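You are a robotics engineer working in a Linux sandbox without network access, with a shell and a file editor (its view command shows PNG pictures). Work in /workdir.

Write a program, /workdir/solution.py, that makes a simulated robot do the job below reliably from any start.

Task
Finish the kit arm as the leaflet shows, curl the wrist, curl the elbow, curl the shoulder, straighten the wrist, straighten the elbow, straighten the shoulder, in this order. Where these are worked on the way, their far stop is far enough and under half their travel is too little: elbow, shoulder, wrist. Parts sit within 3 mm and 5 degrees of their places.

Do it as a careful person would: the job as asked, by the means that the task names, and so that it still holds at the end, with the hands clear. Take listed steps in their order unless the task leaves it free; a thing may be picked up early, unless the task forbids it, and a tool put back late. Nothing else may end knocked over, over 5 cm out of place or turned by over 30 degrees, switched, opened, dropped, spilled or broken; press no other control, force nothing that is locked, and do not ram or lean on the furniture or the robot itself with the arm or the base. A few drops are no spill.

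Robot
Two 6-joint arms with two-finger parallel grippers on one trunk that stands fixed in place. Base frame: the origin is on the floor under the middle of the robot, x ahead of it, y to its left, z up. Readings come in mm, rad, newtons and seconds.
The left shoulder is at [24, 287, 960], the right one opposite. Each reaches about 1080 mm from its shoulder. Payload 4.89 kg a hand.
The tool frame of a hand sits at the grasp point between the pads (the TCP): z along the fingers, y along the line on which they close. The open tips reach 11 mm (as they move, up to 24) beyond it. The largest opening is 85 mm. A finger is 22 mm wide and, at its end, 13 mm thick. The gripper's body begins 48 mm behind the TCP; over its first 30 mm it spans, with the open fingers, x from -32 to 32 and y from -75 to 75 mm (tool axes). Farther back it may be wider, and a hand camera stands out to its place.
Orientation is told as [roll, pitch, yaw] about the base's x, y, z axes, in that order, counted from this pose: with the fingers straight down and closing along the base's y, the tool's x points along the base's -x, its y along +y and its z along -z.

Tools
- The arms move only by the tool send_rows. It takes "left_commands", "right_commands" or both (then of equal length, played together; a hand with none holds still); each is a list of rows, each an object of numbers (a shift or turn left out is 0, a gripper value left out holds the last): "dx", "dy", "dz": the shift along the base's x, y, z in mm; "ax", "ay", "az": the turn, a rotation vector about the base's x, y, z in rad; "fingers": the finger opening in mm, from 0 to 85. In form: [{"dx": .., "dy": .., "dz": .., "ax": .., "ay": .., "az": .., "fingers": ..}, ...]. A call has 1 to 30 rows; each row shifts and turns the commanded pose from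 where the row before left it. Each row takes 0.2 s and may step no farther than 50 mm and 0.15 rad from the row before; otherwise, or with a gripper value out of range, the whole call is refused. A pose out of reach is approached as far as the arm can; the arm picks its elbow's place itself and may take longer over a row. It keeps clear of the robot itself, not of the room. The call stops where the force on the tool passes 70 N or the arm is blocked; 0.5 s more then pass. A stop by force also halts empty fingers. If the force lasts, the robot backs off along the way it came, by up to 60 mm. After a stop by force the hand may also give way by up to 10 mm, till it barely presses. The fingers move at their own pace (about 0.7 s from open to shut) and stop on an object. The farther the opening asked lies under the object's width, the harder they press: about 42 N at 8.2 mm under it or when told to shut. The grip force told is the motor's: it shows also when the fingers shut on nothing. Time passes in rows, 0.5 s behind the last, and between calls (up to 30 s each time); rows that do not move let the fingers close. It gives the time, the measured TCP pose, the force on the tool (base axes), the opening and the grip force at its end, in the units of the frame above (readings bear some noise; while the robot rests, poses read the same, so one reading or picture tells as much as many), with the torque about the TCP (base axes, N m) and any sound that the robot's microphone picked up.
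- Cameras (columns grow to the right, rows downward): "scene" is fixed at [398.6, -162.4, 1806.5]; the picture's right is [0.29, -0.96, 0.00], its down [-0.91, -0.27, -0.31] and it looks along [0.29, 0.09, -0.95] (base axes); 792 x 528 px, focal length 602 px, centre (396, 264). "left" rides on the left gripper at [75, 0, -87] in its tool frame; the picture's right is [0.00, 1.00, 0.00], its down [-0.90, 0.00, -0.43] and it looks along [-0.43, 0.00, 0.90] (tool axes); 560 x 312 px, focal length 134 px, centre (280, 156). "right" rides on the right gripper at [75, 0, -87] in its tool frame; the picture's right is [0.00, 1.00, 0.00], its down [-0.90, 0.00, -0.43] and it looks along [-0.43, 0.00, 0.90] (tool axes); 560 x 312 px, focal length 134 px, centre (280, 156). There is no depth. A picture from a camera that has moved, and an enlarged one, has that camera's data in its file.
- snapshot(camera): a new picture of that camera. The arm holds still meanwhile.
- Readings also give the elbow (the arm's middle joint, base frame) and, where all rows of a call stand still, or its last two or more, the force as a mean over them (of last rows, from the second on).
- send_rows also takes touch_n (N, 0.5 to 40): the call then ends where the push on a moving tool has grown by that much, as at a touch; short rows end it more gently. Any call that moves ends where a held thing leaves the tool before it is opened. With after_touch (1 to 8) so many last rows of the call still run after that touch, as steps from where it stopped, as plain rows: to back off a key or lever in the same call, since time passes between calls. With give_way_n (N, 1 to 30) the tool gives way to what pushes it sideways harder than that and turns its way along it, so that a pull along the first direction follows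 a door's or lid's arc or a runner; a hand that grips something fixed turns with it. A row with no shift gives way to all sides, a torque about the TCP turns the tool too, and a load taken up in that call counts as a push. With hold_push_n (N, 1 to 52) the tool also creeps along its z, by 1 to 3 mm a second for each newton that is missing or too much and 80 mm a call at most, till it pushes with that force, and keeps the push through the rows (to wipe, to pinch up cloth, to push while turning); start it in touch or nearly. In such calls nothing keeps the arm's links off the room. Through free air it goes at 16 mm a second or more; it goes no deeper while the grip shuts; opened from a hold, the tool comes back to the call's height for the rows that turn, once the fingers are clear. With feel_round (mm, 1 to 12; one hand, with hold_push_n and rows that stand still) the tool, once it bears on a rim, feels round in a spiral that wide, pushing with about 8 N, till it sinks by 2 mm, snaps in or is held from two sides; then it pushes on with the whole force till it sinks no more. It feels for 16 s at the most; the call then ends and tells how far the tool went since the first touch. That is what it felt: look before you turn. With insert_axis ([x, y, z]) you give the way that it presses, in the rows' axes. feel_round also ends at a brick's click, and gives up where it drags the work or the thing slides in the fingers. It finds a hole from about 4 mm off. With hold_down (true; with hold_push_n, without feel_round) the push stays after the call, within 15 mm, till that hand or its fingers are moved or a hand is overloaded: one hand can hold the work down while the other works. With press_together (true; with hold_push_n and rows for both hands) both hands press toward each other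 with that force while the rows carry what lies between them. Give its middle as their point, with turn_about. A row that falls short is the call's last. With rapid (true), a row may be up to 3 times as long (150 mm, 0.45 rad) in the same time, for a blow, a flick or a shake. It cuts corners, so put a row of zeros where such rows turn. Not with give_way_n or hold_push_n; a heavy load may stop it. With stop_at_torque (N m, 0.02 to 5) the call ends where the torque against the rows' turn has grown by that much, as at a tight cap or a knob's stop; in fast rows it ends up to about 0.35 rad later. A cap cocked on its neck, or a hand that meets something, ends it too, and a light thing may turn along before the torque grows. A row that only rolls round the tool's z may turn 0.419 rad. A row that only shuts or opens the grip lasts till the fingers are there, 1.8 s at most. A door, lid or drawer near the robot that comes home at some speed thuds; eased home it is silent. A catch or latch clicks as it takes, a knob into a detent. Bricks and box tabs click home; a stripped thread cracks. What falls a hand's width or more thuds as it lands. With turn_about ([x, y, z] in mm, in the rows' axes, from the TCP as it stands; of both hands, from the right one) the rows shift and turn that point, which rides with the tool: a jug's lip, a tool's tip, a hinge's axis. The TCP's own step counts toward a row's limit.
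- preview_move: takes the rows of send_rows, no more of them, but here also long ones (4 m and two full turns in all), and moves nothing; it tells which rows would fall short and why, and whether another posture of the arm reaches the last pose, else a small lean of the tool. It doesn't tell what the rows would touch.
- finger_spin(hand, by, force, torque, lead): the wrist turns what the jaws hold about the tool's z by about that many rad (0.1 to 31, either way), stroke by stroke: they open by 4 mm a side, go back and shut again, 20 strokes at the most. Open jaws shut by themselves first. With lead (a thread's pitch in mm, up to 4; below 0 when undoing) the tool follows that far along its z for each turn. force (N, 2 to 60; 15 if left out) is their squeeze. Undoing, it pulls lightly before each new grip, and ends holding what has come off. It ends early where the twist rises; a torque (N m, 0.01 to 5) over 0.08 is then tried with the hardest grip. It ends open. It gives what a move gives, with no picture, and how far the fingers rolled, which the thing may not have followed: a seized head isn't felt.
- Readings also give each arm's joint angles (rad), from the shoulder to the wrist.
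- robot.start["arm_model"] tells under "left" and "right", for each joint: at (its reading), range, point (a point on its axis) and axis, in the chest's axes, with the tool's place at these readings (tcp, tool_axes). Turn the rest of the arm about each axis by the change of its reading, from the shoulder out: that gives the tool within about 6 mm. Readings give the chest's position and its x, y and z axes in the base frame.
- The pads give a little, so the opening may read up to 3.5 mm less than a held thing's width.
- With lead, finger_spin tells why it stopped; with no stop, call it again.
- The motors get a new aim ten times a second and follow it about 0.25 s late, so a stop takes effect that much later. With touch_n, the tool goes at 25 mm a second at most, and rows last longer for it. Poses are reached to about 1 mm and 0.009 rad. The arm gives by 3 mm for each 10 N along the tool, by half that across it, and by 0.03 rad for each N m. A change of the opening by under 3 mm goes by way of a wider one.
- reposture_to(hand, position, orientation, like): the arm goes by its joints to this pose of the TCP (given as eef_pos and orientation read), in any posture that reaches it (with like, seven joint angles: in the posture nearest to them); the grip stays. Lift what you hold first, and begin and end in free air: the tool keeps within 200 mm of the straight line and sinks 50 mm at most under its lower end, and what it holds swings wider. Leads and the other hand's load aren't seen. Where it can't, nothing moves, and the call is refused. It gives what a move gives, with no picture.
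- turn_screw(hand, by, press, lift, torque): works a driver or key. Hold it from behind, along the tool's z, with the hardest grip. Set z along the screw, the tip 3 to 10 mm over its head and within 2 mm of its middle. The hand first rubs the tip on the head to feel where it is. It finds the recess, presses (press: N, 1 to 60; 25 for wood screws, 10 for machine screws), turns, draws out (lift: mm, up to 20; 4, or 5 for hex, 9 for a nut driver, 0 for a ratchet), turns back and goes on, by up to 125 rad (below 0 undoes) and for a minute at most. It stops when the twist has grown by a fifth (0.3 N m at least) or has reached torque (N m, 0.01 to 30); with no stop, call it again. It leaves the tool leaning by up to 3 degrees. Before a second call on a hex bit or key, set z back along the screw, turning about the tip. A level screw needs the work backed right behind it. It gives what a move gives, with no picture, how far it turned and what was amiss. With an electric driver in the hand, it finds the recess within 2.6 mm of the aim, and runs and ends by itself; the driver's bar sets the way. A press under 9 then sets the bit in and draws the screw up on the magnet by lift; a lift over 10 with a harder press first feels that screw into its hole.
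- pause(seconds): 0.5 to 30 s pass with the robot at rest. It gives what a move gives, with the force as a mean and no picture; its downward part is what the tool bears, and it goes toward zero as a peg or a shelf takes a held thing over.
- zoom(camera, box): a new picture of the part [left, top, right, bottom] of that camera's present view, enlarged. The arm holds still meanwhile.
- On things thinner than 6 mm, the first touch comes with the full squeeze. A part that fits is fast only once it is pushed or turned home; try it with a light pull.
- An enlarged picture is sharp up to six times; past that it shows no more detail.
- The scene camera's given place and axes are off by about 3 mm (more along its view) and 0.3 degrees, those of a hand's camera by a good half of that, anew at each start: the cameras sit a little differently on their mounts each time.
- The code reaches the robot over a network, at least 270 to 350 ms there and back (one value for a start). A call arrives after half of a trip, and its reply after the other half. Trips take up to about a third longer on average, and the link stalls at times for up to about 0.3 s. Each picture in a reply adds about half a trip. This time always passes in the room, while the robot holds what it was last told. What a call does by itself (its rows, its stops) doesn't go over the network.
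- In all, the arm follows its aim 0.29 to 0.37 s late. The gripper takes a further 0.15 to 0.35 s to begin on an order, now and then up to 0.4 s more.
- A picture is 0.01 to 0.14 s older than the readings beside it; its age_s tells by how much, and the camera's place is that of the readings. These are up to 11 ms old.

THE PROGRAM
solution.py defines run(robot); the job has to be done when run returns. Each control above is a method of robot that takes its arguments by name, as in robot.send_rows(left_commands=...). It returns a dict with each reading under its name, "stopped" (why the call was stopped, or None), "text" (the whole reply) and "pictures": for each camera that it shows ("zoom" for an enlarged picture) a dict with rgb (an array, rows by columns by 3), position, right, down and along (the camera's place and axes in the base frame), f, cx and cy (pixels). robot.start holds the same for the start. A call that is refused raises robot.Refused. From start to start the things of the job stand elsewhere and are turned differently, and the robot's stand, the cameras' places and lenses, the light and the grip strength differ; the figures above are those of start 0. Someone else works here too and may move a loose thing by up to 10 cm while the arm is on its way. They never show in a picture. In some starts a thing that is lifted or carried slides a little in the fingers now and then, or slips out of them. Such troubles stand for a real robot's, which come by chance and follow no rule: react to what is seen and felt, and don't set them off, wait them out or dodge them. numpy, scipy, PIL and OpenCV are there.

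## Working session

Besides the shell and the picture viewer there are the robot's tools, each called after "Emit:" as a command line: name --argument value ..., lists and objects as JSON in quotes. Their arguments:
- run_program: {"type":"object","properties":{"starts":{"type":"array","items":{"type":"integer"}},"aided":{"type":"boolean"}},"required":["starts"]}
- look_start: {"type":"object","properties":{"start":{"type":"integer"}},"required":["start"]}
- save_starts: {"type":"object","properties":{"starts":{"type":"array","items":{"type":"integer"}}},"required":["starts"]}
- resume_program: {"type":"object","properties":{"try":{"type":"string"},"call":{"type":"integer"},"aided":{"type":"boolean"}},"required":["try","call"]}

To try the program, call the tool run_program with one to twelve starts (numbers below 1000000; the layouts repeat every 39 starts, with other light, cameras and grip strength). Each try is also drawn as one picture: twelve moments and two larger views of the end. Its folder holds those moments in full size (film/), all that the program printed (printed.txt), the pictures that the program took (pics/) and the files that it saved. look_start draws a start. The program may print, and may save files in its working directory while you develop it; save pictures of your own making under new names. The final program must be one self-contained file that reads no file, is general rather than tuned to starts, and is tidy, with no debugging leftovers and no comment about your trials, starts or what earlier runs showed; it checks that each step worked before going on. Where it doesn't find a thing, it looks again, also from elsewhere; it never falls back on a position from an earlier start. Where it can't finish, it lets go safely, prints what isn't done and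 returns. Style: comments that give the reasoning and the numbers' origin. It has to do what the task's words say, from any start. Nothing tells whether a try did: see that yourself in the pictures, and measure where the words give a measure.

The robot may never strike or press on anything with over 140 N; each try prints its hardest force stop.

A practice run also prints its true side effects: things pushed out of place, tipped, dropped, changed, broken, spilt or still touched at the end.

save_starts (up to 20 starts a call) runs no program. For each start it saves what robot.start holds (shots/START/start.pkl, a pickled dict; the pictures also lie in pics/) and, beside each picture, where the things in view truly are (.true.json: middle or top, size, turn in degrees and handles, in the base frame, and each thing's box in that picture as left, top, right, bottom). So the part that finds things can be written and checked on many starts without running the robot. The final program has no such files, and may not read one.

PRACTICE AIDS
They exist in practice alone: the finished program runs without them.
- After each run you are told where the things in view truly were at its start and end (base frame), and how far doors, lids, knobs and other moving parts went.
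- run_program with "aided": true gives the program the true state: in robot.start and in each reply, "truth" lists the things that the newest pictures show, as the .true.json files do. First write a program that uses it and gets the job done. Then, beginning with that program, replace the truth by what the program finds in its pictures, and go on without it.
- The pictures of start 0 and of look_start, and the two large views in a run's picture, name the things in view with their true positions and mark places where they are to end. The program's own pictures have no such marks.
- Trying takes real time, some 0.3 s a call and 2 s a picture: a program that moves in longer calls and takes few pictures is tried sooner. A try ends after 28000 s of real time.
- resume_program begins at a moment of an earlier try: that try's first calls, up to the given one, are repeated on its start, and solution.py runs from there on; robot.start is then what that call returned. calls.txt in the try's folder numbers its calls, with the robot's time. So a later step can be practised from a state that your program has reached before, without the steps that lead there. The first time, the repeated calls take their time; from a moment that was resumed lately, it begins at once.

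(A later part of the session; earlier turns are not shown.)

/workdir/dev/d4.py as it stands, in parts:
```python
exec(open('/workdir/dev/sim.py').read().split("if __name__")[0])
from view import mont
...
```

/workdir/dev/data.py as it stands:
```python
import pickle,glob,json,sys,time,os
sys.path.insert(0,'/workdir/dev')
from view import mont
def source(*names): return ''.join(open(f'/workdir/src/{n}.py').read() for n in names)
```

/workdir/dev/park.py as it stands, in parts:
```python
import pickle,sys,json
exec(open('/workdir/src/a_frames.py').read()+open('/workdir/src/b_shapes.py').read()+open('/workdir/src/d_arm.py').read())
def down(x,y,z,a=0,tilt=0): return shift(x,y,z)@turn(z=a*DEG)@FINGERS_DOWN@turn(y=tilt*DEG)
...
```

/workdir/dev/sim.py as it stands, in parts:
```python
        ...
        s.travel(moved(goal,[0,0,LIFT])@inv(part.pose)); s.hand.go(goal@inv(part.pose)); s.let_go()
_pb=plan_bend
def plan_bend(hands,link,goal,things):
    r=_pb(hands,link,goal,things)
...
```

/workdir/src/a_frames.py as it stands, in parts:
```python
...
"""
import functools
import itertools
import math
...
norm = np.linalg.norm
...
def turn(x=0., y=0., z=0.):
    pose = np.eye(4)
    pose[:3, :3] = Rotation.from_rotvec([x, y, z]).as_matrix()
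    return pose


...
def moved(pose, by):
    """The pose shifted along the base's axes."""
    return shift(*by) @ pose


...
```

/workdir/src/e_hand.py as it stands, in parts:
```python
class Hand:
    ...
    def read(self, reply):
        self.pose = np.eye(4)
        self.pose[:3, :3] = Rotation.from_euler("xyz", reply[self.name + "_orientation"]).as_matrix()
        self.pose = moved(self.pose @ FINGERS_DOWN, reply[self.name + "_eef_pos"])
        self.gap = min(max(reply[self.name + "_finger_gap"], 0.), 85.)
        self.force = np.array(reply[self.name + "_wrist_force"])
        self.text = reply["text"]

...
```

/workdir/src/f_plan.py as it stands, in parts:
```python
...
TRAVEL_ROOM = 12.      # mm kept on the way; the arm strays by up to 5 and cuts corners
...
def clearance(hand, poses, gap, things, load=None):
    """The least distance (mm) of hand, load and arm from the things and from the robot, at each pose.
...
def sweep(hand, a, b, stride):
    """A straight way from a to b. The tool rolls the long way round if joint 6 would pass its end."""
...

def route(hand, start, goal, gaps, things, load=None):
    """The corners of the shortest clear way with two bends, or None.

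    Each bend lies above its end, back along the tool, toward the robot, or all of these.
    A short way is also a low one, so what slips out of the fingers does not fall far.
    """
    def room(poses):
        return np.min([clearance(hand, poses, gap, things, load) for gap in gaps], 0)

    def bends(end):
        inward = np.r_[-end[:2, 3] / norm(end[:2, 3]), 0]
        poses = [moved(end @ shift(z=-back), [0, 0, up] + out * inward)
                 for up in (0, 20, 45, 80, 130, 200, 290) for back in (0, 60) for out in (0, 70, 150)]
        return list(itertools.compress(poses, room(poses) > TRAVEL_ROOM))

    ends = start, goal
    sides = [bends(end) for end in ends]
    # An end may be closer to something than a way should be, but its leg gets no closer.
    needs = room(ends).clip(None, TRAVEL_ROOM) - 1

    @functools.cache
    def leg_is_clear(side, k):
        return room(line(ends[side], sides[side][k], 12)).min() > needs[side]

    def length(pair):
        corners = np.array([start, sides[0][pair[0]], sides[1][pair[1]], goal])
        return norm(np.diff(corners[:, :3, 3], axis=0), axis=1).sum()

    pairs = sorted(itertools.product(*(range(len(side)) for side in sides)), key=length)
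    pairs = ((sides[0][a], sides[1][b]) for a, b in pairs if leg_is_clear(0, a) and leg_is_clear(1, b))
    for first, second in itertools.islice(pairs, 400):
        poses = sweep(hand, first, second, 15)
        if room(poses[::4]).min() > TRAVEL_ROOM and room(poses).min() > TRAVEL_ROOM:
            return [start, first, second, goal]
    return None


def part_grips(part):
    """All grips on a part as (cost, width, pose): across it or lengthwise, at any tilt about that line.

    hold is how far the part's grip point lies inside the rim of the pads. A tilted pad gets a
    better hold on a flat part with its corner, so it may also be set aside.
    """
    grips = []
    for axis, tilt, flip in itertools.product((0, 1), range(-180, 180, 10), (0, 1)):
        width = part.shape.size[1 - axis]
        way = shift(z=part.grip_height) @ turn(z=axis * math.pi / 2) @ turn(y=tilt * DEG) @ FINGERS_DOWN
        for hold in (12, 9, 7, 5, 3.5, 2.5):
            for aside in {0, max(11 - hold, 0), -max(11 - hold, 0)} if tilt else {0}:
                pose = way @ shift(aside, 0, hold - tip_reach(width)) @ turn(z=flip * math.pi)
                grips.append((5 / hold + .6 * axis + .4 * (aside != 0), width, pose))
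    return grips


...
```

```bash
cd /workdir; python - <<'E'
s=open('src/f_plan.py').read()
a=s.index("def route("); b=s.index("def part_grips")
s=s[:a]+'''def route(hand, start, goal, gaps, things, load=None):
    """The corners of a short clear way, or None.

    Ways grow from both ends through poses strewn about the straight line, the least detour first.
    A short way is also a low one, so what slips out of the fingers does not fall far.
    """
    def room(poses):
        return np.min([clearance(hand, poses, gap, things, load) for gap in gaps], 0)

    def apart(poses, other):
        return norm(np.array(poses)[..., :3, 3] - other[:3, 3], axis=-1)

    def fits(poses):
        # An end may be closer to something than a way should be; the way then draws off from it.
        need = np.minimum(*(least + apart(poses, end) / 10 for end, least in zip((start, goal), tightest)))
        return room(poses) > need.clip(None, TRAVEL_ROOM)

    def clear(a, b):
        poses = sweep(hand, a, b, 12)
        return fits(poses[len(poses) // 2 % 5::5]).all() and fits(poses).all()

    tightest = room([start, goal]).clip(-8) - 1
    if clear(start, goal):
        return [start, goal]
    dice, straight = np.random.default_rng(0), [start, *sweep(hand, start, goal, 12)]
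    spots = []
    for size in np.geomspace(15, 250, 700):
        pose = straight[round((len(straight) - 1) * min(max(dice.uniform(-.4, 1.4), 0), 1))]
        spots.append(moved(pose @ turn(*dice.normal(0, size / 1500, 3)), size * dice.normal([0, 0, .7], .7)))
    trees = [[start]], [[goal]]
    for spot in sorted(itertools.compress(spots, fits(spots)), key=lambda spot: apart([start, goal], spot).sum()):
        halves = []
        for tree in trees:
            nearest = np.argsort(apart([way[-1] for way in tree], spot))[:2]
            halves.append(next((tree[k] + [spot] for k in sorted({0, *nearest}) if clear(tree[k][-1], spot)), None))
            if halves[-1]:
                tree.append(halves[-1])
        if all(halves):
            way = halves[0] + halves[1][-2::-1]
            for k in range(len(way) - 2, 0, -1):     # corners that are not needed go
                if clear(way[k - 1], way[k + 1]):
                    del way[k]
            return way
    return None


'''+s[b:]
open('src/f_plan.py','w').write(s)
s=open('src/a_frames.py').read()
s=s.replace("import functools\n","")
open('src/a_frames.py','w').write(s)
s=open('dev/sim.py').read()
s=s.replace("_pb=plan_bend\n","""_route=route
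def route(*a):
    t=time.time(); r=_route(*a); t=time.time()-t
    if not r or t>3 or len(r)>4: print(f'  route {t:.1f}s',r and [T[:3,3].round().tolist() for T in r],'' if r else [T[:3,3].round().tolist() for T in a[1:3]])
    return r
_pb=plan_bend
""")
open('dev/sim.py','w').write(s)
E
export OMP_NUM_THREADS=1 OPENBLAS_NUM_THREADS=1; (timeout 550 python dev/sim.py "[4,10,0,1,2]" > /tmp/a.txt 2>&1 &  timeout 550 python dev/sim.py "[11,16,7,6,13]" > /tmp/b.txt 2>&1; wait); cat /tmp/a.txt /tmp/b.txt
```

```text
== 4 [819.0, -112.0, 827.0] [0.71, -0.71, 0.0]
  route 1.8s [[910.0, 85.0, 794.0], [815.0, 14.0, 816.0], [726.0, -40.0, 814.0], [645.0, -104.0, 803.0], [622.0, -118.0, 791.0]] 
  route 1.3s [[910.0, 85.0, 794.0], [815.0, 14.0, 816.0], [726.0, -40.0, 814.0], [645.0, -104.0, 803.0], [622.0, -118.0, 791.0]] 
  route 4.0s [[621.0, -119.0, 798.0], [825.0, -28.0, 855.0], [865.0, -15.0, 854.0], [906.0, -40.0, 813.0], [921.0, -66.0, 805.0]] 
  route 4.1s [[621.0, -119.0, 798.0], [825.0, -28.0, 855.0], [865.0, -15.0, 854.0], [906.0, -40.0, 813.0], [921.0, -66.0, 805.0]] 
  route 4.6s [[621.0, -119.0, 799.0], [825.0, -28.0, 855.0], [865.0, -15.0, 854.0], [906.0, -40.0, 814.0], [921.0, -66.0, 805.0]] 
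  route 2.8s [[693.0, -54.0, 790.0], [700.0, -52.0, 796.0], [735.0, -33.0, 814.0], [747.0, -11.0, 815.0], [805.0, 19.0, 818.0], [867.0, -11.0, 799.0]] 
  route 3.8s [[902.0, -46.0, 828.0], [884.0, -21.0, 853.0], [823.0, 1.0, 854.0], [702.0, -58.0, 819.0]] 
  route 2.3s [[693.0, -54.0, 790.0], [700.0, -52.0, 796.0], [735.0, -33.0, 814.0], [747.0, -11.0, 815.0], [805.0, 19.0, 818.0], [867.0, -11.0, 799.0]] 
  route 2.2s [[693.0, -54.0, 791.0], [700.0, -52.0, 796.0], [735.0, -33.0, 814.0], [747.0, -11.0, 816.0], [805.0, 19.0, 818.0], [867.0, -11.0, 800.0]] 
  route 4.7s [[734.0, 8.0, 801.0], [764.0, -53.0, 935.0], [799.0, -34.0, 1010.0], [812.0, -80.0, 1060.0], [819.0, -112.0, 1060.0]] 
  route 4.7s [[734.0, 8.0, 801.0], [764.0, -53.0, 935.0], [799.0, -34.0, 1010.0], [812.0, -80.0, 1060.0], [819.0, -112.0, 1060.0]] 
  route 4.7s [[734.0, 8.0, 802.0], [764.0, -53.0, 936.0], [799.0, -34.0, 1011.0], [812.0, -80.0, 1061.0], [819.0, -112.0, 1061.0]] 
  route 2.1s [[737.0, -196.0, 796.0], [762.0, -190.0, 920.0], [771.0, -192.0, 989.0], [812.0, -142.0, 1073.0], [819.0, -112.0, 1076.0]] 
  route 2.5s [[737.0, -196.0, 796.0], [762.0, -190.0, 920.0], [771.0, -192.0, 989.0], [812.0, -142.0, 1073.0], [819.0, -112.0, 1076.0]] 
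  route 2.5s [[737.0, -196.0, 797.0], [762.0, -190.0, 921.0], [771.0, -192.0, 990.0], [812.0, -142.0, 1074.0], [819.0, -112.0, 1077.0]] 
   battery:l w37 t[10, 10] h12/0 REGRIP; battery:l w68 t[30, 30] h4/7; servo board:l w60 t[10, 10] h5/0; receiver:l w36 t[10, 10] h5/6; claw servo:r w12 t[0, 0] h9/0; claw:r w19 t[0, 0] h12/0; wr:l w30 50; el:l w19 80; sh:l w26 30; wr:r w22 0; el:r w33 0; sh:r w26 0
   robot 333s calls 120 cpu 93
== 10 [508.0, 50.0, 827.0] [1.0, 0.0, 0.0]
  route 3.1s [[388.0, 43.0, 797.0], [376.0, 112.0, 820.0], [461.0, 138.0, 807.0], [548.0, 155.0, 804.0]] 
  route 3.1s [[388.0, 43.0, 797.0], [376.0, 112.0, 820.0], [461.0, 138.0, 807.0], [548.0, 155.0, 804.0]] 
  route 3.4s [[388.0, 43.0, 798.0], [376.0, 112.0, 821.0], [461.0, 138.0, 808.0], [548.0, 155.0, 804.0]] 
  route 3.5s [[355.0, -109.0, 798.0], [390.0, 117.0, 814.0], [473.0, 149.0, 820.0]] 
  route 7.4s [[473.0, 155.0, 834.0], [418.0, 128.0, 856.0], [360.0, 55.0, 821.0], [355.0, -109.0, 828.0]] 
  route 3.8s [[355.0, -109.0, 798.0], [390.0, 117.0, 814.0], [473.0, 149.0, 820.0]] 
  route 4.8s [[355.0, -109.0, 799.0], [390.0, 117.0, 815.0], [473.0, 149.0, 821.0]] 
  route 3.6s [[535.0, -87.0, 801.0], [513.0, -1.0, 1030.0], [519.0, 10.0, 1051.0], [507.0, 33.0, 1063.0], [508.0, 50.0, 1060.0]] 
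  route 9.6s [[497.0, 137.0, 848.0], [442.0, 110.0, 870.0], [435.0, 53.0, 881.0], [435.0, -27.0, 852.0], [532.0, -117.0, 857.0], [535.0, -87.0, 831.0]] 
  route 3.9s [[535.0, -87.0, 801.0], [513.0, -1.0, 1030.0], [519.0, 10.0, 1051.0], [507.0, 33.0, 1063.0], [508.0, 50.0, 1060.0]] 
  route 3.8s [[535.0, -87.0, 802.0], [513.0, -1.0, 1031.0], [519.0, 10.0, 1052.0], [507.0, 33.0, 1064.0], [508.0, 50.0, 1061.0]] 
  route 4.2s [[405.0, -152.0, 796.0], [495.0, 2.0, 1054.0], [501.0, 38.0, 1079.0], [508.0, 50.0, 1076.0]] 
  route 4.0s [[405.0, -152.0, 796.0], [495.0, 2.0, 1054.0], [501.0, 38.0, 1079.0], [508.0, 50.0, 1076.0]] 
  route 3.9s [[405.0, -152.0, 797.0], [495.0, 2.0, 1055.0], [501.0, 38.0, 1080.0], [508.0, 50.0, 1077.0]] 
  route 4.0s [[357.0, -15.0, 1006.0], [497.0, 83.0, 939.0], [508.0, 89.0, 932.0], [508.0, 93.0, 918.0]] 
  route 3.1s [[508.0, 35.0, 927.0], [500.0, 35.0, 942.0], [357.0, -16.0, 984.0]] 
   battery:l w37 t[0, 0] h9/0; servo board:l w46 t[0, 0] h7/0; receiver:l w16 t[0, 0] h2/0; claw servo:r w12 t[0, 0] h9/0; claw:r w19 t[0, 0] h12/0; wr:r w30 44; wr:r w22 50; el:r w33 80; sh:r w45 30; wr:r w22 0; el:r w33 0; sh:l w26 0
   robot 306s calls 111 cpu 102
== 0 [808.0, -50.0, 827.0] [1.0, 0.0, 0.0]
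  route 8.3s [[650.0, -4.0, 799.0], [661.0, -5.0, 829.0], [723.0, 69.0, 870.0], [814.0, 72.0, 837.0], [837.0, 64.0, 814.0], [848.0, 58.0, 805.0]] 
  route 8.5s [[650.0, -4.0, 799.0], [661.0, -5.0, 829.0], [723.0, 69.0, 870.0], [814.0, 72.0, 837.0], [837.0, 64.0, 814.0], [848.0, 58.0, 805.0]] 
  route 7.6s [[650.0, -4.0, 799.0], [661.0, -5.0, 829.0], [723.0, 69.0, 870.0], [814.0, 72.0, 837.0], [837.0, 64.0, 814.0], [848.0, 58.0, 806.0]] 
  route 4.1s [[790.0, 55.0, 833.0], [774.0, 58.0, 848.0], [755.0, 52.0, 861.0], [714.0, 1.0, 850.0], [682.0, -90.0, 828.0]] 
  route 5.2s [[632.0, -189.0, 803.0], [688.0, -108.0, 946.0], [782.0, -64.0, 1055.0], [805.0, -52.0, 1063.0], [808.0, -53.0, 1062.0]] 
  route 5.1s [[632.0, -189.0, 803.0], [688.0, -108.0, 946.0], [782.0, -64.0, 1055.0], [805.0, -52.0, 1063.0], [808.0, -53.0, 1062.0]] 
  route 6.0s [[632.0, -189.0, 803.0], [688.0, -108.0, 947.0], [782.0, -64.0, 1055.0], [805.0, -52.0, 1064.0], [808.0, -53.0, 1062.0]] 
  route 2.1s [[711.0, 13.0, 801.0], [730.0, 5.0, 906.0], [762.0, -0.0, 981.0], [765.0, -23.0, 1047.0], [775.0, -37.0, 1072.0], [808.0, -53.0, 1081.0]] 
  route 3.7s [[808.0, -63.0, 1090.0], [798.0, -13.0, 1048.0], [749.0, -12.0, 996.0], [745.0, 0.0, 937.0], [735.0, 0.0, 912.0], [712.0, 4.0, 830.0]] 
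  route 2.9s [[711.0, 13.0, 801.0], [730.0, 5.0, 906.0], [762.0, -0.0, 981.0], [765.0, -23.0, 1047.0], [775.0, -37.0, 1072.0], [808.0, -53.0, 1081.0]] 
  route 3.5s [[711.0, 13.0, 801.0], [730.0, 5.0, 906.0], [762.0, -0.0, 981.0], [765.0, -23.0, 1047.0], [775.0, -37.0, 1072.0], [808.0, -53.0, 1081.0]] 
   battery:l w37 t[10, 10] h7/-0; servo board:l w60 t[20, 20] h4/-7; receiver:l w16 t[0, 0] h2/-0; claw servo:r w12 t[10, 10] h7/-0; claw:r w19 t[10, 10] h7/-0; wr:r w30 50; el:r w19 80; sh:r w26 30; wr:r w22 0; el:r w33 0; sh:r w26 0
   robot 293s calls 109 cpu 97
== 1 [571.0, -76.0, 827.0] [0.71, -0.71, 0.0]
  route 4.5s [[674.0, -30.0, 834.0], [622.0, -5.0, 821.0], [561.0, 21.0, 831.0], [519.0, 36.0, 824.0], [479.0, 3.0, 825.0]] 
  route 7.5s [[473.0, -208.0, 795.0], [403.0, -112.0, 850.0], [528.0, 39.0, 841.0], [604.0, 39.0, 825.0], [614.0, 21.0, 817.0]] 
  route 17.8s [[620.0, 23.0, 838.0], [589.0, 61.0, 904.0], [449.0, -64.0, 873.0], [476.0, -198.0, 824.0]] 
  route 6.4s [[473.0, -208.0, 795.0], [403.0, -112.0, 850.0], [528.0, 39.0, 841.0], [604.0, 39.0, 825.0], [614.0, 21.0, 817.0]] 
  route 6.6s [[473.0, -208.0, 796.0], [403.0, -112.0, 850.0], [528.0, 38.0, 841.0], [604.0, 39.0, 825.0], [614.0, 21.0, 817.0]] 
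  route 4.8s [[378.0, -66.0, 801.0], [504.0, -78.0, 1016.0], [529.0, -70.0, 1045.0], [552.0, -68.0, 1061.0], [571.0, -76.0, 1060.0]] 
  route 4.0s [[621.0, 14.0, 849.0], [597.0, 32.0, 871.0], [438.0, 7.0, 856.0], [378.0, -66.0, 831.0]] 
  route 4.0s [[378.0, -66.0, 801.0], [504.0, -78.0, 1016.0], [529.0, -70.0, 1045.0], [552.0, -68.0, 1061.0], [571.0, -76.0, 1060.0]] 
  route 5.7s [[378.0, -66.0, 802.0], [504.0, -78.0, 1017.0], [529.0, -70.0, 1046.0], [552.0, -68.0, 1062.0], [571.0, -76.0, 1061.0]] 
  route 4.7s [[441.0, -61.0, 796.0], [515.0, -66.0, 1042.0], [533.0, -68.0, 1067.0], [571.0, -76.0, 1076.0]] 
  route 14.0s [[571.0, -76.0, 1090.0], [555.0, -106.0, 1066.0], [458.0, -107.0, 898.0], [472.0, -80.0, 910.0], [441.0, -61.0, 826.0]] 
  route 5.2s [[441.0, -61.0, 796.0], [515.0, -66.0, 1042.0], [533.0, -68.0, 1067.0], [571.0, -76.0, 1076.0]] 
  route 5.4s [[441.0, -61.0, 797.0], [515.0, -66.0, 1043.0], [533.0, -68.0, 1068.0], [571.0, -76.0, 1077.0]] 
  route 3.1s [[571.0, -76.0, 1102.0], [549.0, -43.0, 1112.0], [466.0, 30.0, 1072.0]] 
  route 8.8s [[491.0, -59.0, 917.0], [506.0, -49.0, 954.0], [491.0, -36.0, 975.0], [424.0, -12.0, 1007.0]] 
   battery:l w37 t[0, 0] h9/0; servo board:l w46 t[0, 0] h4/0; receiver:l w36 t[10, 10] h5/-6; claw servo:l w12 t[0, 0] h9/0; claw:l w19 t[0, 0] h12/0; wr:l w30 50; el:l w19 80; sh:l w26 30; wr:l w22 0; el:l w33 0; sh:l w26 0
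   robot 267s calls 103 cpu 147
== 2 [642.0, -6.0, 827.0] [0.71, -0.71, 0.0]
  route 1.9s [[532.0, 79.0, 799.0], [552.0, 76.0, 817.0], [645.0, 95.0, 831.0], [695.0, 75.0, 833.0], [747.0, 42.0, 805.0]] 
  route 2.7s [[532.0, 79.0, 799.0], [552.0, 76.0, 817.0], [645.0, 95.0, 831.0], [695.0, 75.0, 833.0], [747.0, 42.0, 805.0]] 
  route 2.6s [[532.0, 80.0, 799.0], [552.0, 76.0, 817.0], [645.0, 95.0, 832.0], [695.0, 75.0, 834.0], [747.0, 42.0, 806.0]] 
  route 3.1s [[454.0, 49.0, 798.0], [593.0, 97.0, 830.0], [687.0, 89.0, 820.0]] 
  route 6.3s [[700.0, 102.0, 834.0], [596.0, 97.0, 858.0], [454.0, 49.0, 828.0]] 
  route 3.2s [[454.0, 49.0, 798.0], [593.0, 97.0, 830.0], [687.0, 89.0, 820.0]] 
  route 3.0s [[454.0, 49.0, 799.0], [593.0, 97.0, 831.0], [687.0, 89.0, 821.0]] 
  route 5.7s [[598.0, 110.0, 801.0], [620.0, 67.0, 922.0], [626.0, 45.0, 981.0], [620.0, 42.0, 1036.0], [629.0, 15.0, 1055.0], [642.0, -6.0, 1060.0]] 
  route 5.7s [[598.0, 110.0, 801.0], [620.0, 67.0, 922.0], [626.0, 45.0, 981.0], [620.0, 42.0, 1036.0], [629.0, 15.0, 1055.0], [642.0, -6.0, 1060.0]] 
  route 4.4s [[598.0, 110.0, 802.0], [620.0, 67.0, 923.0], [626.0, 45.0, 982.0], [620.0, 42.0, 1037.0], [629.0, 15.0, 1056.0], [642.0, -6.0, 1061.0]] 
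  route 5.7s [[457.0, -20.0, 796.0], [528.0, -18.0, 913.0], [530.0, -8.0, 905.0], [597.0, -17.0, 1060.0], [627.0, -0.0, 1080.0], [642.0, -6.0, 1076.0]] 
  route 5.1s [[642.0, -6.0, 1090.0], [609.0, -21.0, 1068.0], [542.0, -23.0, 974.0], [457.0, -20.0, 826.0]] 
  route 6.2s [[457.0, -20.0, 796.0], [528.0, -18.0, 913.0], [530.0, -8.0, 905.0], [597.0, -17.0, 1060.0], [627.0, -0.0, 1080.0], [642.0, -6.0, 1076.0]] 
  route 5.8s [[457.0, -20.0, 797.0], [528.0, -18.0, 914.0], [530.0, -8.0, 906.0], [597.0, -17.0, 1061.0], [627.0, -0.0, 1081.0], [642.0, -6.0, 1077.0]] 
   battery:l w37 t[10, 10] h7/0; servo board:l w46 t[10, 10] h5/0; receiver:l w16 t[0, 0] h2/0; claw servo:l w12 t[0, 0] h9/0; claw:l w19 t[0, 0] h12/0; wr:l w30 50; el:l w19 80; sh:l w26 30; wr:l w22 0; el:l w33 0; sh:l w26 0
   robot 263s calls 102 cpu 92
== 11 [819.0, -41.0, 827.0] [0.71, -0.71, 0.0]
  route 6.8s [[668.0, -184.0, 798.0], [709.0, -29.0, 870.0], [799.0, 52.0, 851.0], [864.0, 54.0, 820.0]] 
  route 10.1s [[883.0, 72.0, 835.0], [760.0, 21.0, 868.0], [729.0, 14.0, 852.0], [668.0, -184.0, 828.0]] 
  route 4.6s [[668.0, -184.0, 798.0], [709.0, -29.0, 870.0], [799.0, 52.0, 851.0], [864.0, 54.0, 820.0]] 
  route 4.9s [[668.0, -184.0, 799.0], [709.0, -29.0, 871.0], [799.0, 52.0, 851.0], [864.0, 54.0, 821.0]] 
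  route 5.7s [[613.0, -50.0, 803.0], [712.0, -85.0, 990.0], [794.0, -46.0, 1071.0], [817.0, -43.0, 1062.0]] 
  route 1.7s [[852.0, 4.0, 985.0], [845.0, -23.0, 996.0], [841.0, -42.0, 986.0], [817.0, -29.0, 988.0], [810.0, -42.0, 980.0], [798.0, -51.0, 971.0], [791.0, -53.0, 958.0]] 
  route 6.2s [[613.0, -50.0, 803.0], [712.0, -85.0, 990.0], [794.0, -46.0, 1071.0], [817.0, -43.0, 1062.0]] 
  route 6.7s [[613.0, -50.0, 803.0], [712.0, -85.0, 990.0], [794.0, -46.0, 1071.0], [817.0, -43.0, 1062.0]] 
  route 4.2s [[667.0, -18.0, 796.0], [775.0, -50.0, 1061.0], [794.0, -52.0, 1073.0], [817.0, -43.0, 1076.0]] 
  route 4.3s [[810.0, -50.0, 1090.0], [763.0, -53.0, 1050.0], [657.0, -17.0, 825.0]] 
  route 4.0s [[667.0, -18.0, 796.0], [775.0, -50.0, 1061.0], [794.0, -52.0, 1073.0], [817.0, -43.0, 1076.0]] 
  route 3.5s [[667.0, -18.0, 796.0], [775.0, -50.0, 1061.0], [794.0, -52.0, 1073.0], [817.0, -43.0, 1076.0]] 
  route 3.2s [[811.0, -49.0, 1101.0], [790.0, -35.0, 1121.0], [712.0, 64.0, 1071.0]] 
  !! joint limit -0.21530104503592326 [0.32 1.18 0.03 0.99 1.68 2.68]
   battery:l w68 t[20, 20] h5/6; servo board:l w46 t[10, 10] h4/-8; receiver:l w16 t[0, 0] h2/0; claw servo:r w12 t[10, 10] h7/-0; claw:r w19 t[10, 10] h12/0; wr:l w30 50; el:l w19 80; sh:l w26 30; wr:l w30 0; el:r w33 0; sh:r w26 0
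   robot 314s calls 112 cpu 99
== 16 [819.0, -41.0, 827.0] [0.71, -0.71, 0.0]
  route 4.3s [[610.0, -58.0, 796.0], [711.0, 25.0, 843.0], [823.0, 64.0, 823.0], [867.0, 55.0, 852.0], [908.0, 54.0, 825.0], [923.0, 4.0, 803.0]] 
  route 7.0s [[873.0, 26.0, 848.0], [817.0, 49.0, 835.0], [699.0, -5.0, 839.0], [615.0, -76.0, 823.0]] 
  route 4.5s [[610.0, -58.0, 796.0], [711.0, 25.0, 843.0], [823.0, 64.0, 823.0], [867.0, 55.0, 852.0], [908.0, 54.0, 825.0], [923.0, 4.0, 803.0]] 
  route 4.6s [[610.0, -58.0, 797.0], [711.0, 25.0, 844.0], [823.0, 64.0, 824.0], [866.0, 55.0, 852.0], [908.0, 54.0, 826.0], [923.0, 4.0, 803.0]] 
  route 6.2s [[692.0, 7.0, 798.0], [728.0, 11.0, 861.0], [733.0, 29.0, 827.0], [802.0, 52.0, 817.0], [864.0, 54.0, 820.0]] 
  route 5.3s [[692.0, 7.0, 798.0], [728.0, 11.0, 861.0], [733.0, 29.0, 827.0], [802.0, 52.0, 817.0], [864.0, 54.0, 820.0]] 
  route 6.4s [[692.0, 7.0, 799.0], [728.0, 11.0, 862.0], [733.0, 29.0, 828.0], [802.0, 52.0, 818.0], [864.0, 54.0, 821.0]] 
  route 4.8s [[749.0, 23.0, 804.0], [785.0, -20.0, 1051.0], [810.0, -26.0, 1069.0], [814.0, -36.0, 1063.0]] 
  route 4.3s [[749.0, 23.0, 804.0], [785.0, -20.0, 1051.0], [810.0, -26.0, 1069.0], [814.0, -36.0, 1063.0]] 
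  route 4.1s [[749.0, 23.0, 804.0], [784.0, -20.0, 1052.0], [810.0, -26.0, 1069.0], [814.0, -36.0, 1063.0]] 
  route 6.5s [[779.0, 143.0, 795.0], [801.0, 11.0, 1029.0], [804.0, -17.0, 1065.0], [822.0, -28.0, 1079.0], [816.0, -38.0, 1075.0]] 
  route 5.4s [[779.0, 143.0, 795.0], [801.0, 11.0, 1029.0], [804.0, -17.0, 1065.0], [822.0, -28.0, 1079.0], [816.0, -38.0, 1075.0]] 
  route 5.4s [[779.0, 143.0, 795.0], [801.0, 11.0, 1029.0], [804.0, -17.0, 1065.0], [822.0, -28.0, 1079.0], [816.0, -38.0, 1075.0]] 
  route 6.1s [[851.0, -22.0, 909.0], [772.0, -65.0, 948.0], [774.0, -85.0, 944.0], [716.0, -144.0, 915.0]] 
  !! joint limit -0.21530104503597447 [0.32 1.18 0.03 0.99 1.68 2.68]
   battery:l w68 t[20, 20] h5/6; servo board:l w46 t[0, 0] h7/0; receiver:l w16 t[0, 0] h2/0; claw servo:l w23 t[20, 20] h5/-0; claw:l w34 t[20, 20] h12/0; wr:l w30 50; el:l w19 80; sh:l w26 30; wr:l w30 0; el:r w33 0; sh:r w26 0
   robot 292s calls 110 cpu 102
== 7 [748.0, -41.0, 827.0] [0.71, -0.71, 0.0]
  route 3.3s [[652.0, 133.0, 793.0], [791.0, 63.0, 818.0], [835.0, 41.0, 808.0], [849.0, 6.0, 799.0]] 
  route 3.5s [[652.0, 133.0, 793.0], [791.0, 63.0, 818.0], [835.0, 41.0, 808.0], [849.0, 6.0, 799.0]] 
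  route 3.2s [[652.0, 133.0, 793.0], [791.0, 63.0, 818.0], [835.0, 41.0, 808.0], [849.0, 6.0, 800.0]] 
  route 6.9s [[713.0, 68.0, 790.0], [778.0, 80.0, 805.0], [783.0, 108.0, 822.0], [797.0, 58.0, 800.0]] 
  route 6.8s [[843.0, 13.0, 829.0], [794.0, 81.0, 827.0], [713.0, 68.0, 820.0]] 
  route 6.1s [[713.0, 68.0, 790.0], [778.0, 80.0, 805.0], [783.0, 108.0, 822.0], [797.0, 58.0, 800.0]] 
  route 6.3s [[713.0, 68.0, 791.0], [778.0, 80.0, 806.0], [783.0, 108.0, 823.0], [797.0, 58.0, 800.0]] 
  route 3.7s [[518.0, -111.0, 795.0], [529.0, -106.0, 844.0], [537.0, -39.0, 839.0], [721.0, 72.0, 834.0], [787.0, 66.0, 823.0], [791.0, 56.0, 817.0]] 
  route 15.3s [[797.0, 58.0, 833.0], [787.0, 103.0, 821.0], [638.0, 80.0, 832.0], [618.0, -32.0, 845.0], [527.0, -107.0, 824.0]] 
  route 5.1s [[518.0, -111.0, 795.0], [529.0, -106.0, 844.0], [537.0, -39.0, 839.0], [721.0, 72.0, 834.0], [787.0, 66.0, 823.0], [791.0, 56.0, 817.0]] 
  route 4.2s [[519.0, -111.0, 796.0], [529.0, -106.0, 844.0], [537.0, -39.0, 840.0], [721.0, 72.0, 834.0], [787.0, 66.0, 823.0], [791.0, 56.0, 817.0]] 
  route 5.5s [[495.0, -38.0, 801.0], [655.0, -24.0, 1001.0], [653.0, -12.0, 1007.0], [725.0, -33.0, 1064.0], [748.0, -41.0, 1060.0]] 
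  route 5.7s [[798.0, 49.0, 849.0], [774.0, 67.0, 871.0], [746.0, 74.0, 836.0], [495.0, -38.0, 831.0]] 
  route 6.0s [[495.0, -38.0, 801.0], [655.0, -24.0, 1001.0], [653.0, -12.0, 1007.0], [725.0, -33.0, 1064.0], [748.0, -41.0, 1060.0]] 
  route 8.1s [[495.0, -38.0, 802.0], [655.0, -24.0, 1002.0], [653.0, -12.0, 1008.0], [725.0, -33.0, 1065.0], [748.0, -41.0, 1061.0]] 
  route 3.9s [[575.0, -73.0, 796.0], [703.0, -54.0, 1061.0], [723.0, -52.0, 1073.0], [746.0, -43.0, 1076.0]] 
  route 4.2s [[748.0, -41.0, 1090.0], [679.0, -64.0, 1030.0], [566.0, -76.0, 825.0]] 
  route 4.3s [[575.0, -73.0, 796.0], [703.0, -54.0, 1061.0], [723.0, -52.0, 1073.0], [746.0, -43.0, 1076.0]] 
  route 4.0s [[575.0, -73.0, 796.0], [703.0, -54.0, 1062.0], [723.0, -52.0, 1073.0], [746.0, -43.0, 1076.0]] 
  route 3.1s [[740.0, -49.0, 1101.0], [719.0, -35.0, 1121.0], [642.0, 65.0, 1071.0]] 
   battery:l w68 t[10, 10] h7/0; servo board:l w60 t[0, 0] h5/0; receiver:l w36 t[10, 10] h5/-6; claw servo:l w12 t[0, 0] h9/0; claw:l w19 t[10, 10] h12/-0; wr:l w30 50; el:l w19 80; sh:l w26 30; wr:l w22 0; el:l w33 0; sh:l w26 0
   robot 273s calls 104 cpu 140
== 6 [748.0, -112.0, 827.0] [0.71, -0.71, 0.0]
  route 1.6s [[797.0, -13.0, 834.0], [782.0, -15.0, 839.0], [731.0, -30.0, 838.0], [691.0, -48.0, 828.0], [562.0, -133.0, 828.0]] 
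  route 4.6s [[506.0, -127.0, 801.0], [679.0, -128.0, 1019.0], [715.0, -112.0, 1054.0], [748.0, -112.0, 1060.0]] 
  route 10.0s [[800.0, -45.0, 848.0], [701.0, -19.0, 873.0], [506.0, -127.0, 831.0]] 
  route 4.2s [[506.0, -127.0, 802.0], [706.0, -107.0, 1047.0], [715.0, -112.0, 1055.0], [748.0, -112.0, 1061.0]] 
  route 3.1s [[598.0, -218.0, 796.0], [677.0, -187.0, 977.0], [710.0, -137.0, 1062.0], [725.0, -121.0, 1073.0], [748.0, -112.0, 1076.0]] 
  route 2.7s [[748.0, -112.0, 1090.0], [723.0, -134.0, 1064.0], [706.0, -152.0, 1037.0], [690.0, -132.0, 1007.0], [598.0, -218.0, 826.0]] 
  route 3.0s [[598.0, -218.0, 796.0], [677.0, -187.0, 977.0], [710.0, -137.0, 1062.0], [725.0, -121.0, 1073.0], [748.0, -112.0, 1076.0]] 
  route 3.3s [[598.0, -218.0, 797.0], [677.0, -187.0, 978.0], [710.0, -137.0, 1063.0], [725.0, -121.0, 1074.0], [748.0, -112.0, 1077.0]] 
   battery:l w68 t[10, 10] h7/0; servo board:l w46 t[0, 0] h7/0; receiver:l w16 t[0, 0] h2/0; claw servo:r w12 t[0, 0] h9/0; claw:r w19 t[0, 0] h12/0; wr:l w30 50; el:l w19 80; sh:l w26 30; wr:l w22 0; el:r w33 0; sh:r w26 0
   robot 304s calls 108 cpu 78
== 13 [748.0, -41.0, 827.0] [0.71, -0.71, 0.0]
  route 6.7s [[622.0, -205.0, 798.0], [629.0, -22.0, 808.0], [727.0, 44.0, 866.0], [761.0, 62.0, 849.0], [793.0, 54.0, 820.0]] 
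  route 17.3s [[797.0, 58.0, 834.0], [674.0, 44.0, 834.0], [580.0, -118.0, 856.0], [622.0, -205.0, 828.0]] 
  route 5.0s [[622.0, -205.0, 798.0], [629.0, -22.0, 808.0], [727.0, 44.0, 866.0], [761.0, 62.0, 849.0], [793.0, 54.0, 820.0]] 
  route 4.8s [[622.0, -205.0, 799.0], [629.0, -22.0, 809.0], [727.0, 44.0, 867.0], [761.0, 62.0, 850.0], [793.0, 54.0, 821.0]] 
  route 4.8s [[637.0, 27.0, 801.0], [695.0, -18.0, 991.0], [698.0, -10.0, 1030.0], [727.0, -26.0, 1056.0], [748.0, -41.0, 1060.0]] 
  route 3.0s [[637.0, 27.0, 801.0], [695.0, -18.0, 991.0], [698.0, -10.0, 1030.0], [727.0, -26.0, 1056.0], [748.0, -41.0, 1060.0]] 
  route 3.3s [[637.0, 27.0, 802.0], [711.0, 5.0, 1008.0], [703.0, 3.0, 1016.0], [727.0, -26.0, 1057.0], [748.0, -41.0, 1061.0]] 
  route 9.7s [[538.0, -11.0, 796.0], [587.0, -38.0, 959.0], [730.0, -32.0, 1080.0], [746.0, -43.0, 1076.0]] 
  route 7.7s [[748.0, -41.0, 1090.0], [736.0, -39.0, 1081.0], [595.0, -20.0, 937.0], [628.0, -14.0, 922.0], [545.0, -4.0, 825.0]] 
  route 7.1s [[538.0, -11.0, 796.0], [587.0, -38.0, 959.0], [730.0, -32.0, 1080.0], [746.0, -43.0, 1076.0]] 
  route 8.0s [[538.0, -11.0, 796.0], [587.0, -38.0, 959.0], [730.0, -32.0, 1080.0], [746.0, -43.0, 1076.0]] 
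  route 3.9s [[740.0, -49.0, 1101.0], [703.0, -27.0, 1116.0], [641.0, 65.0, 1071.0]] 
   battery:l w68 t[10, 10] h7/0; servo board:l w46 t[0, 0] h7/0; receiver:l w16 t[0, 0] h2/0; claw servo:l w12 t[0, 0] h9/0; claw:l w19 t[10, 10] h12/-0; wr:l w30 50; el:l w19 80; sh:l w26 30; wr:l w22 0; el:l w33 0; sh:l w26 0
   robot 281s calls 104 cpu 115
```

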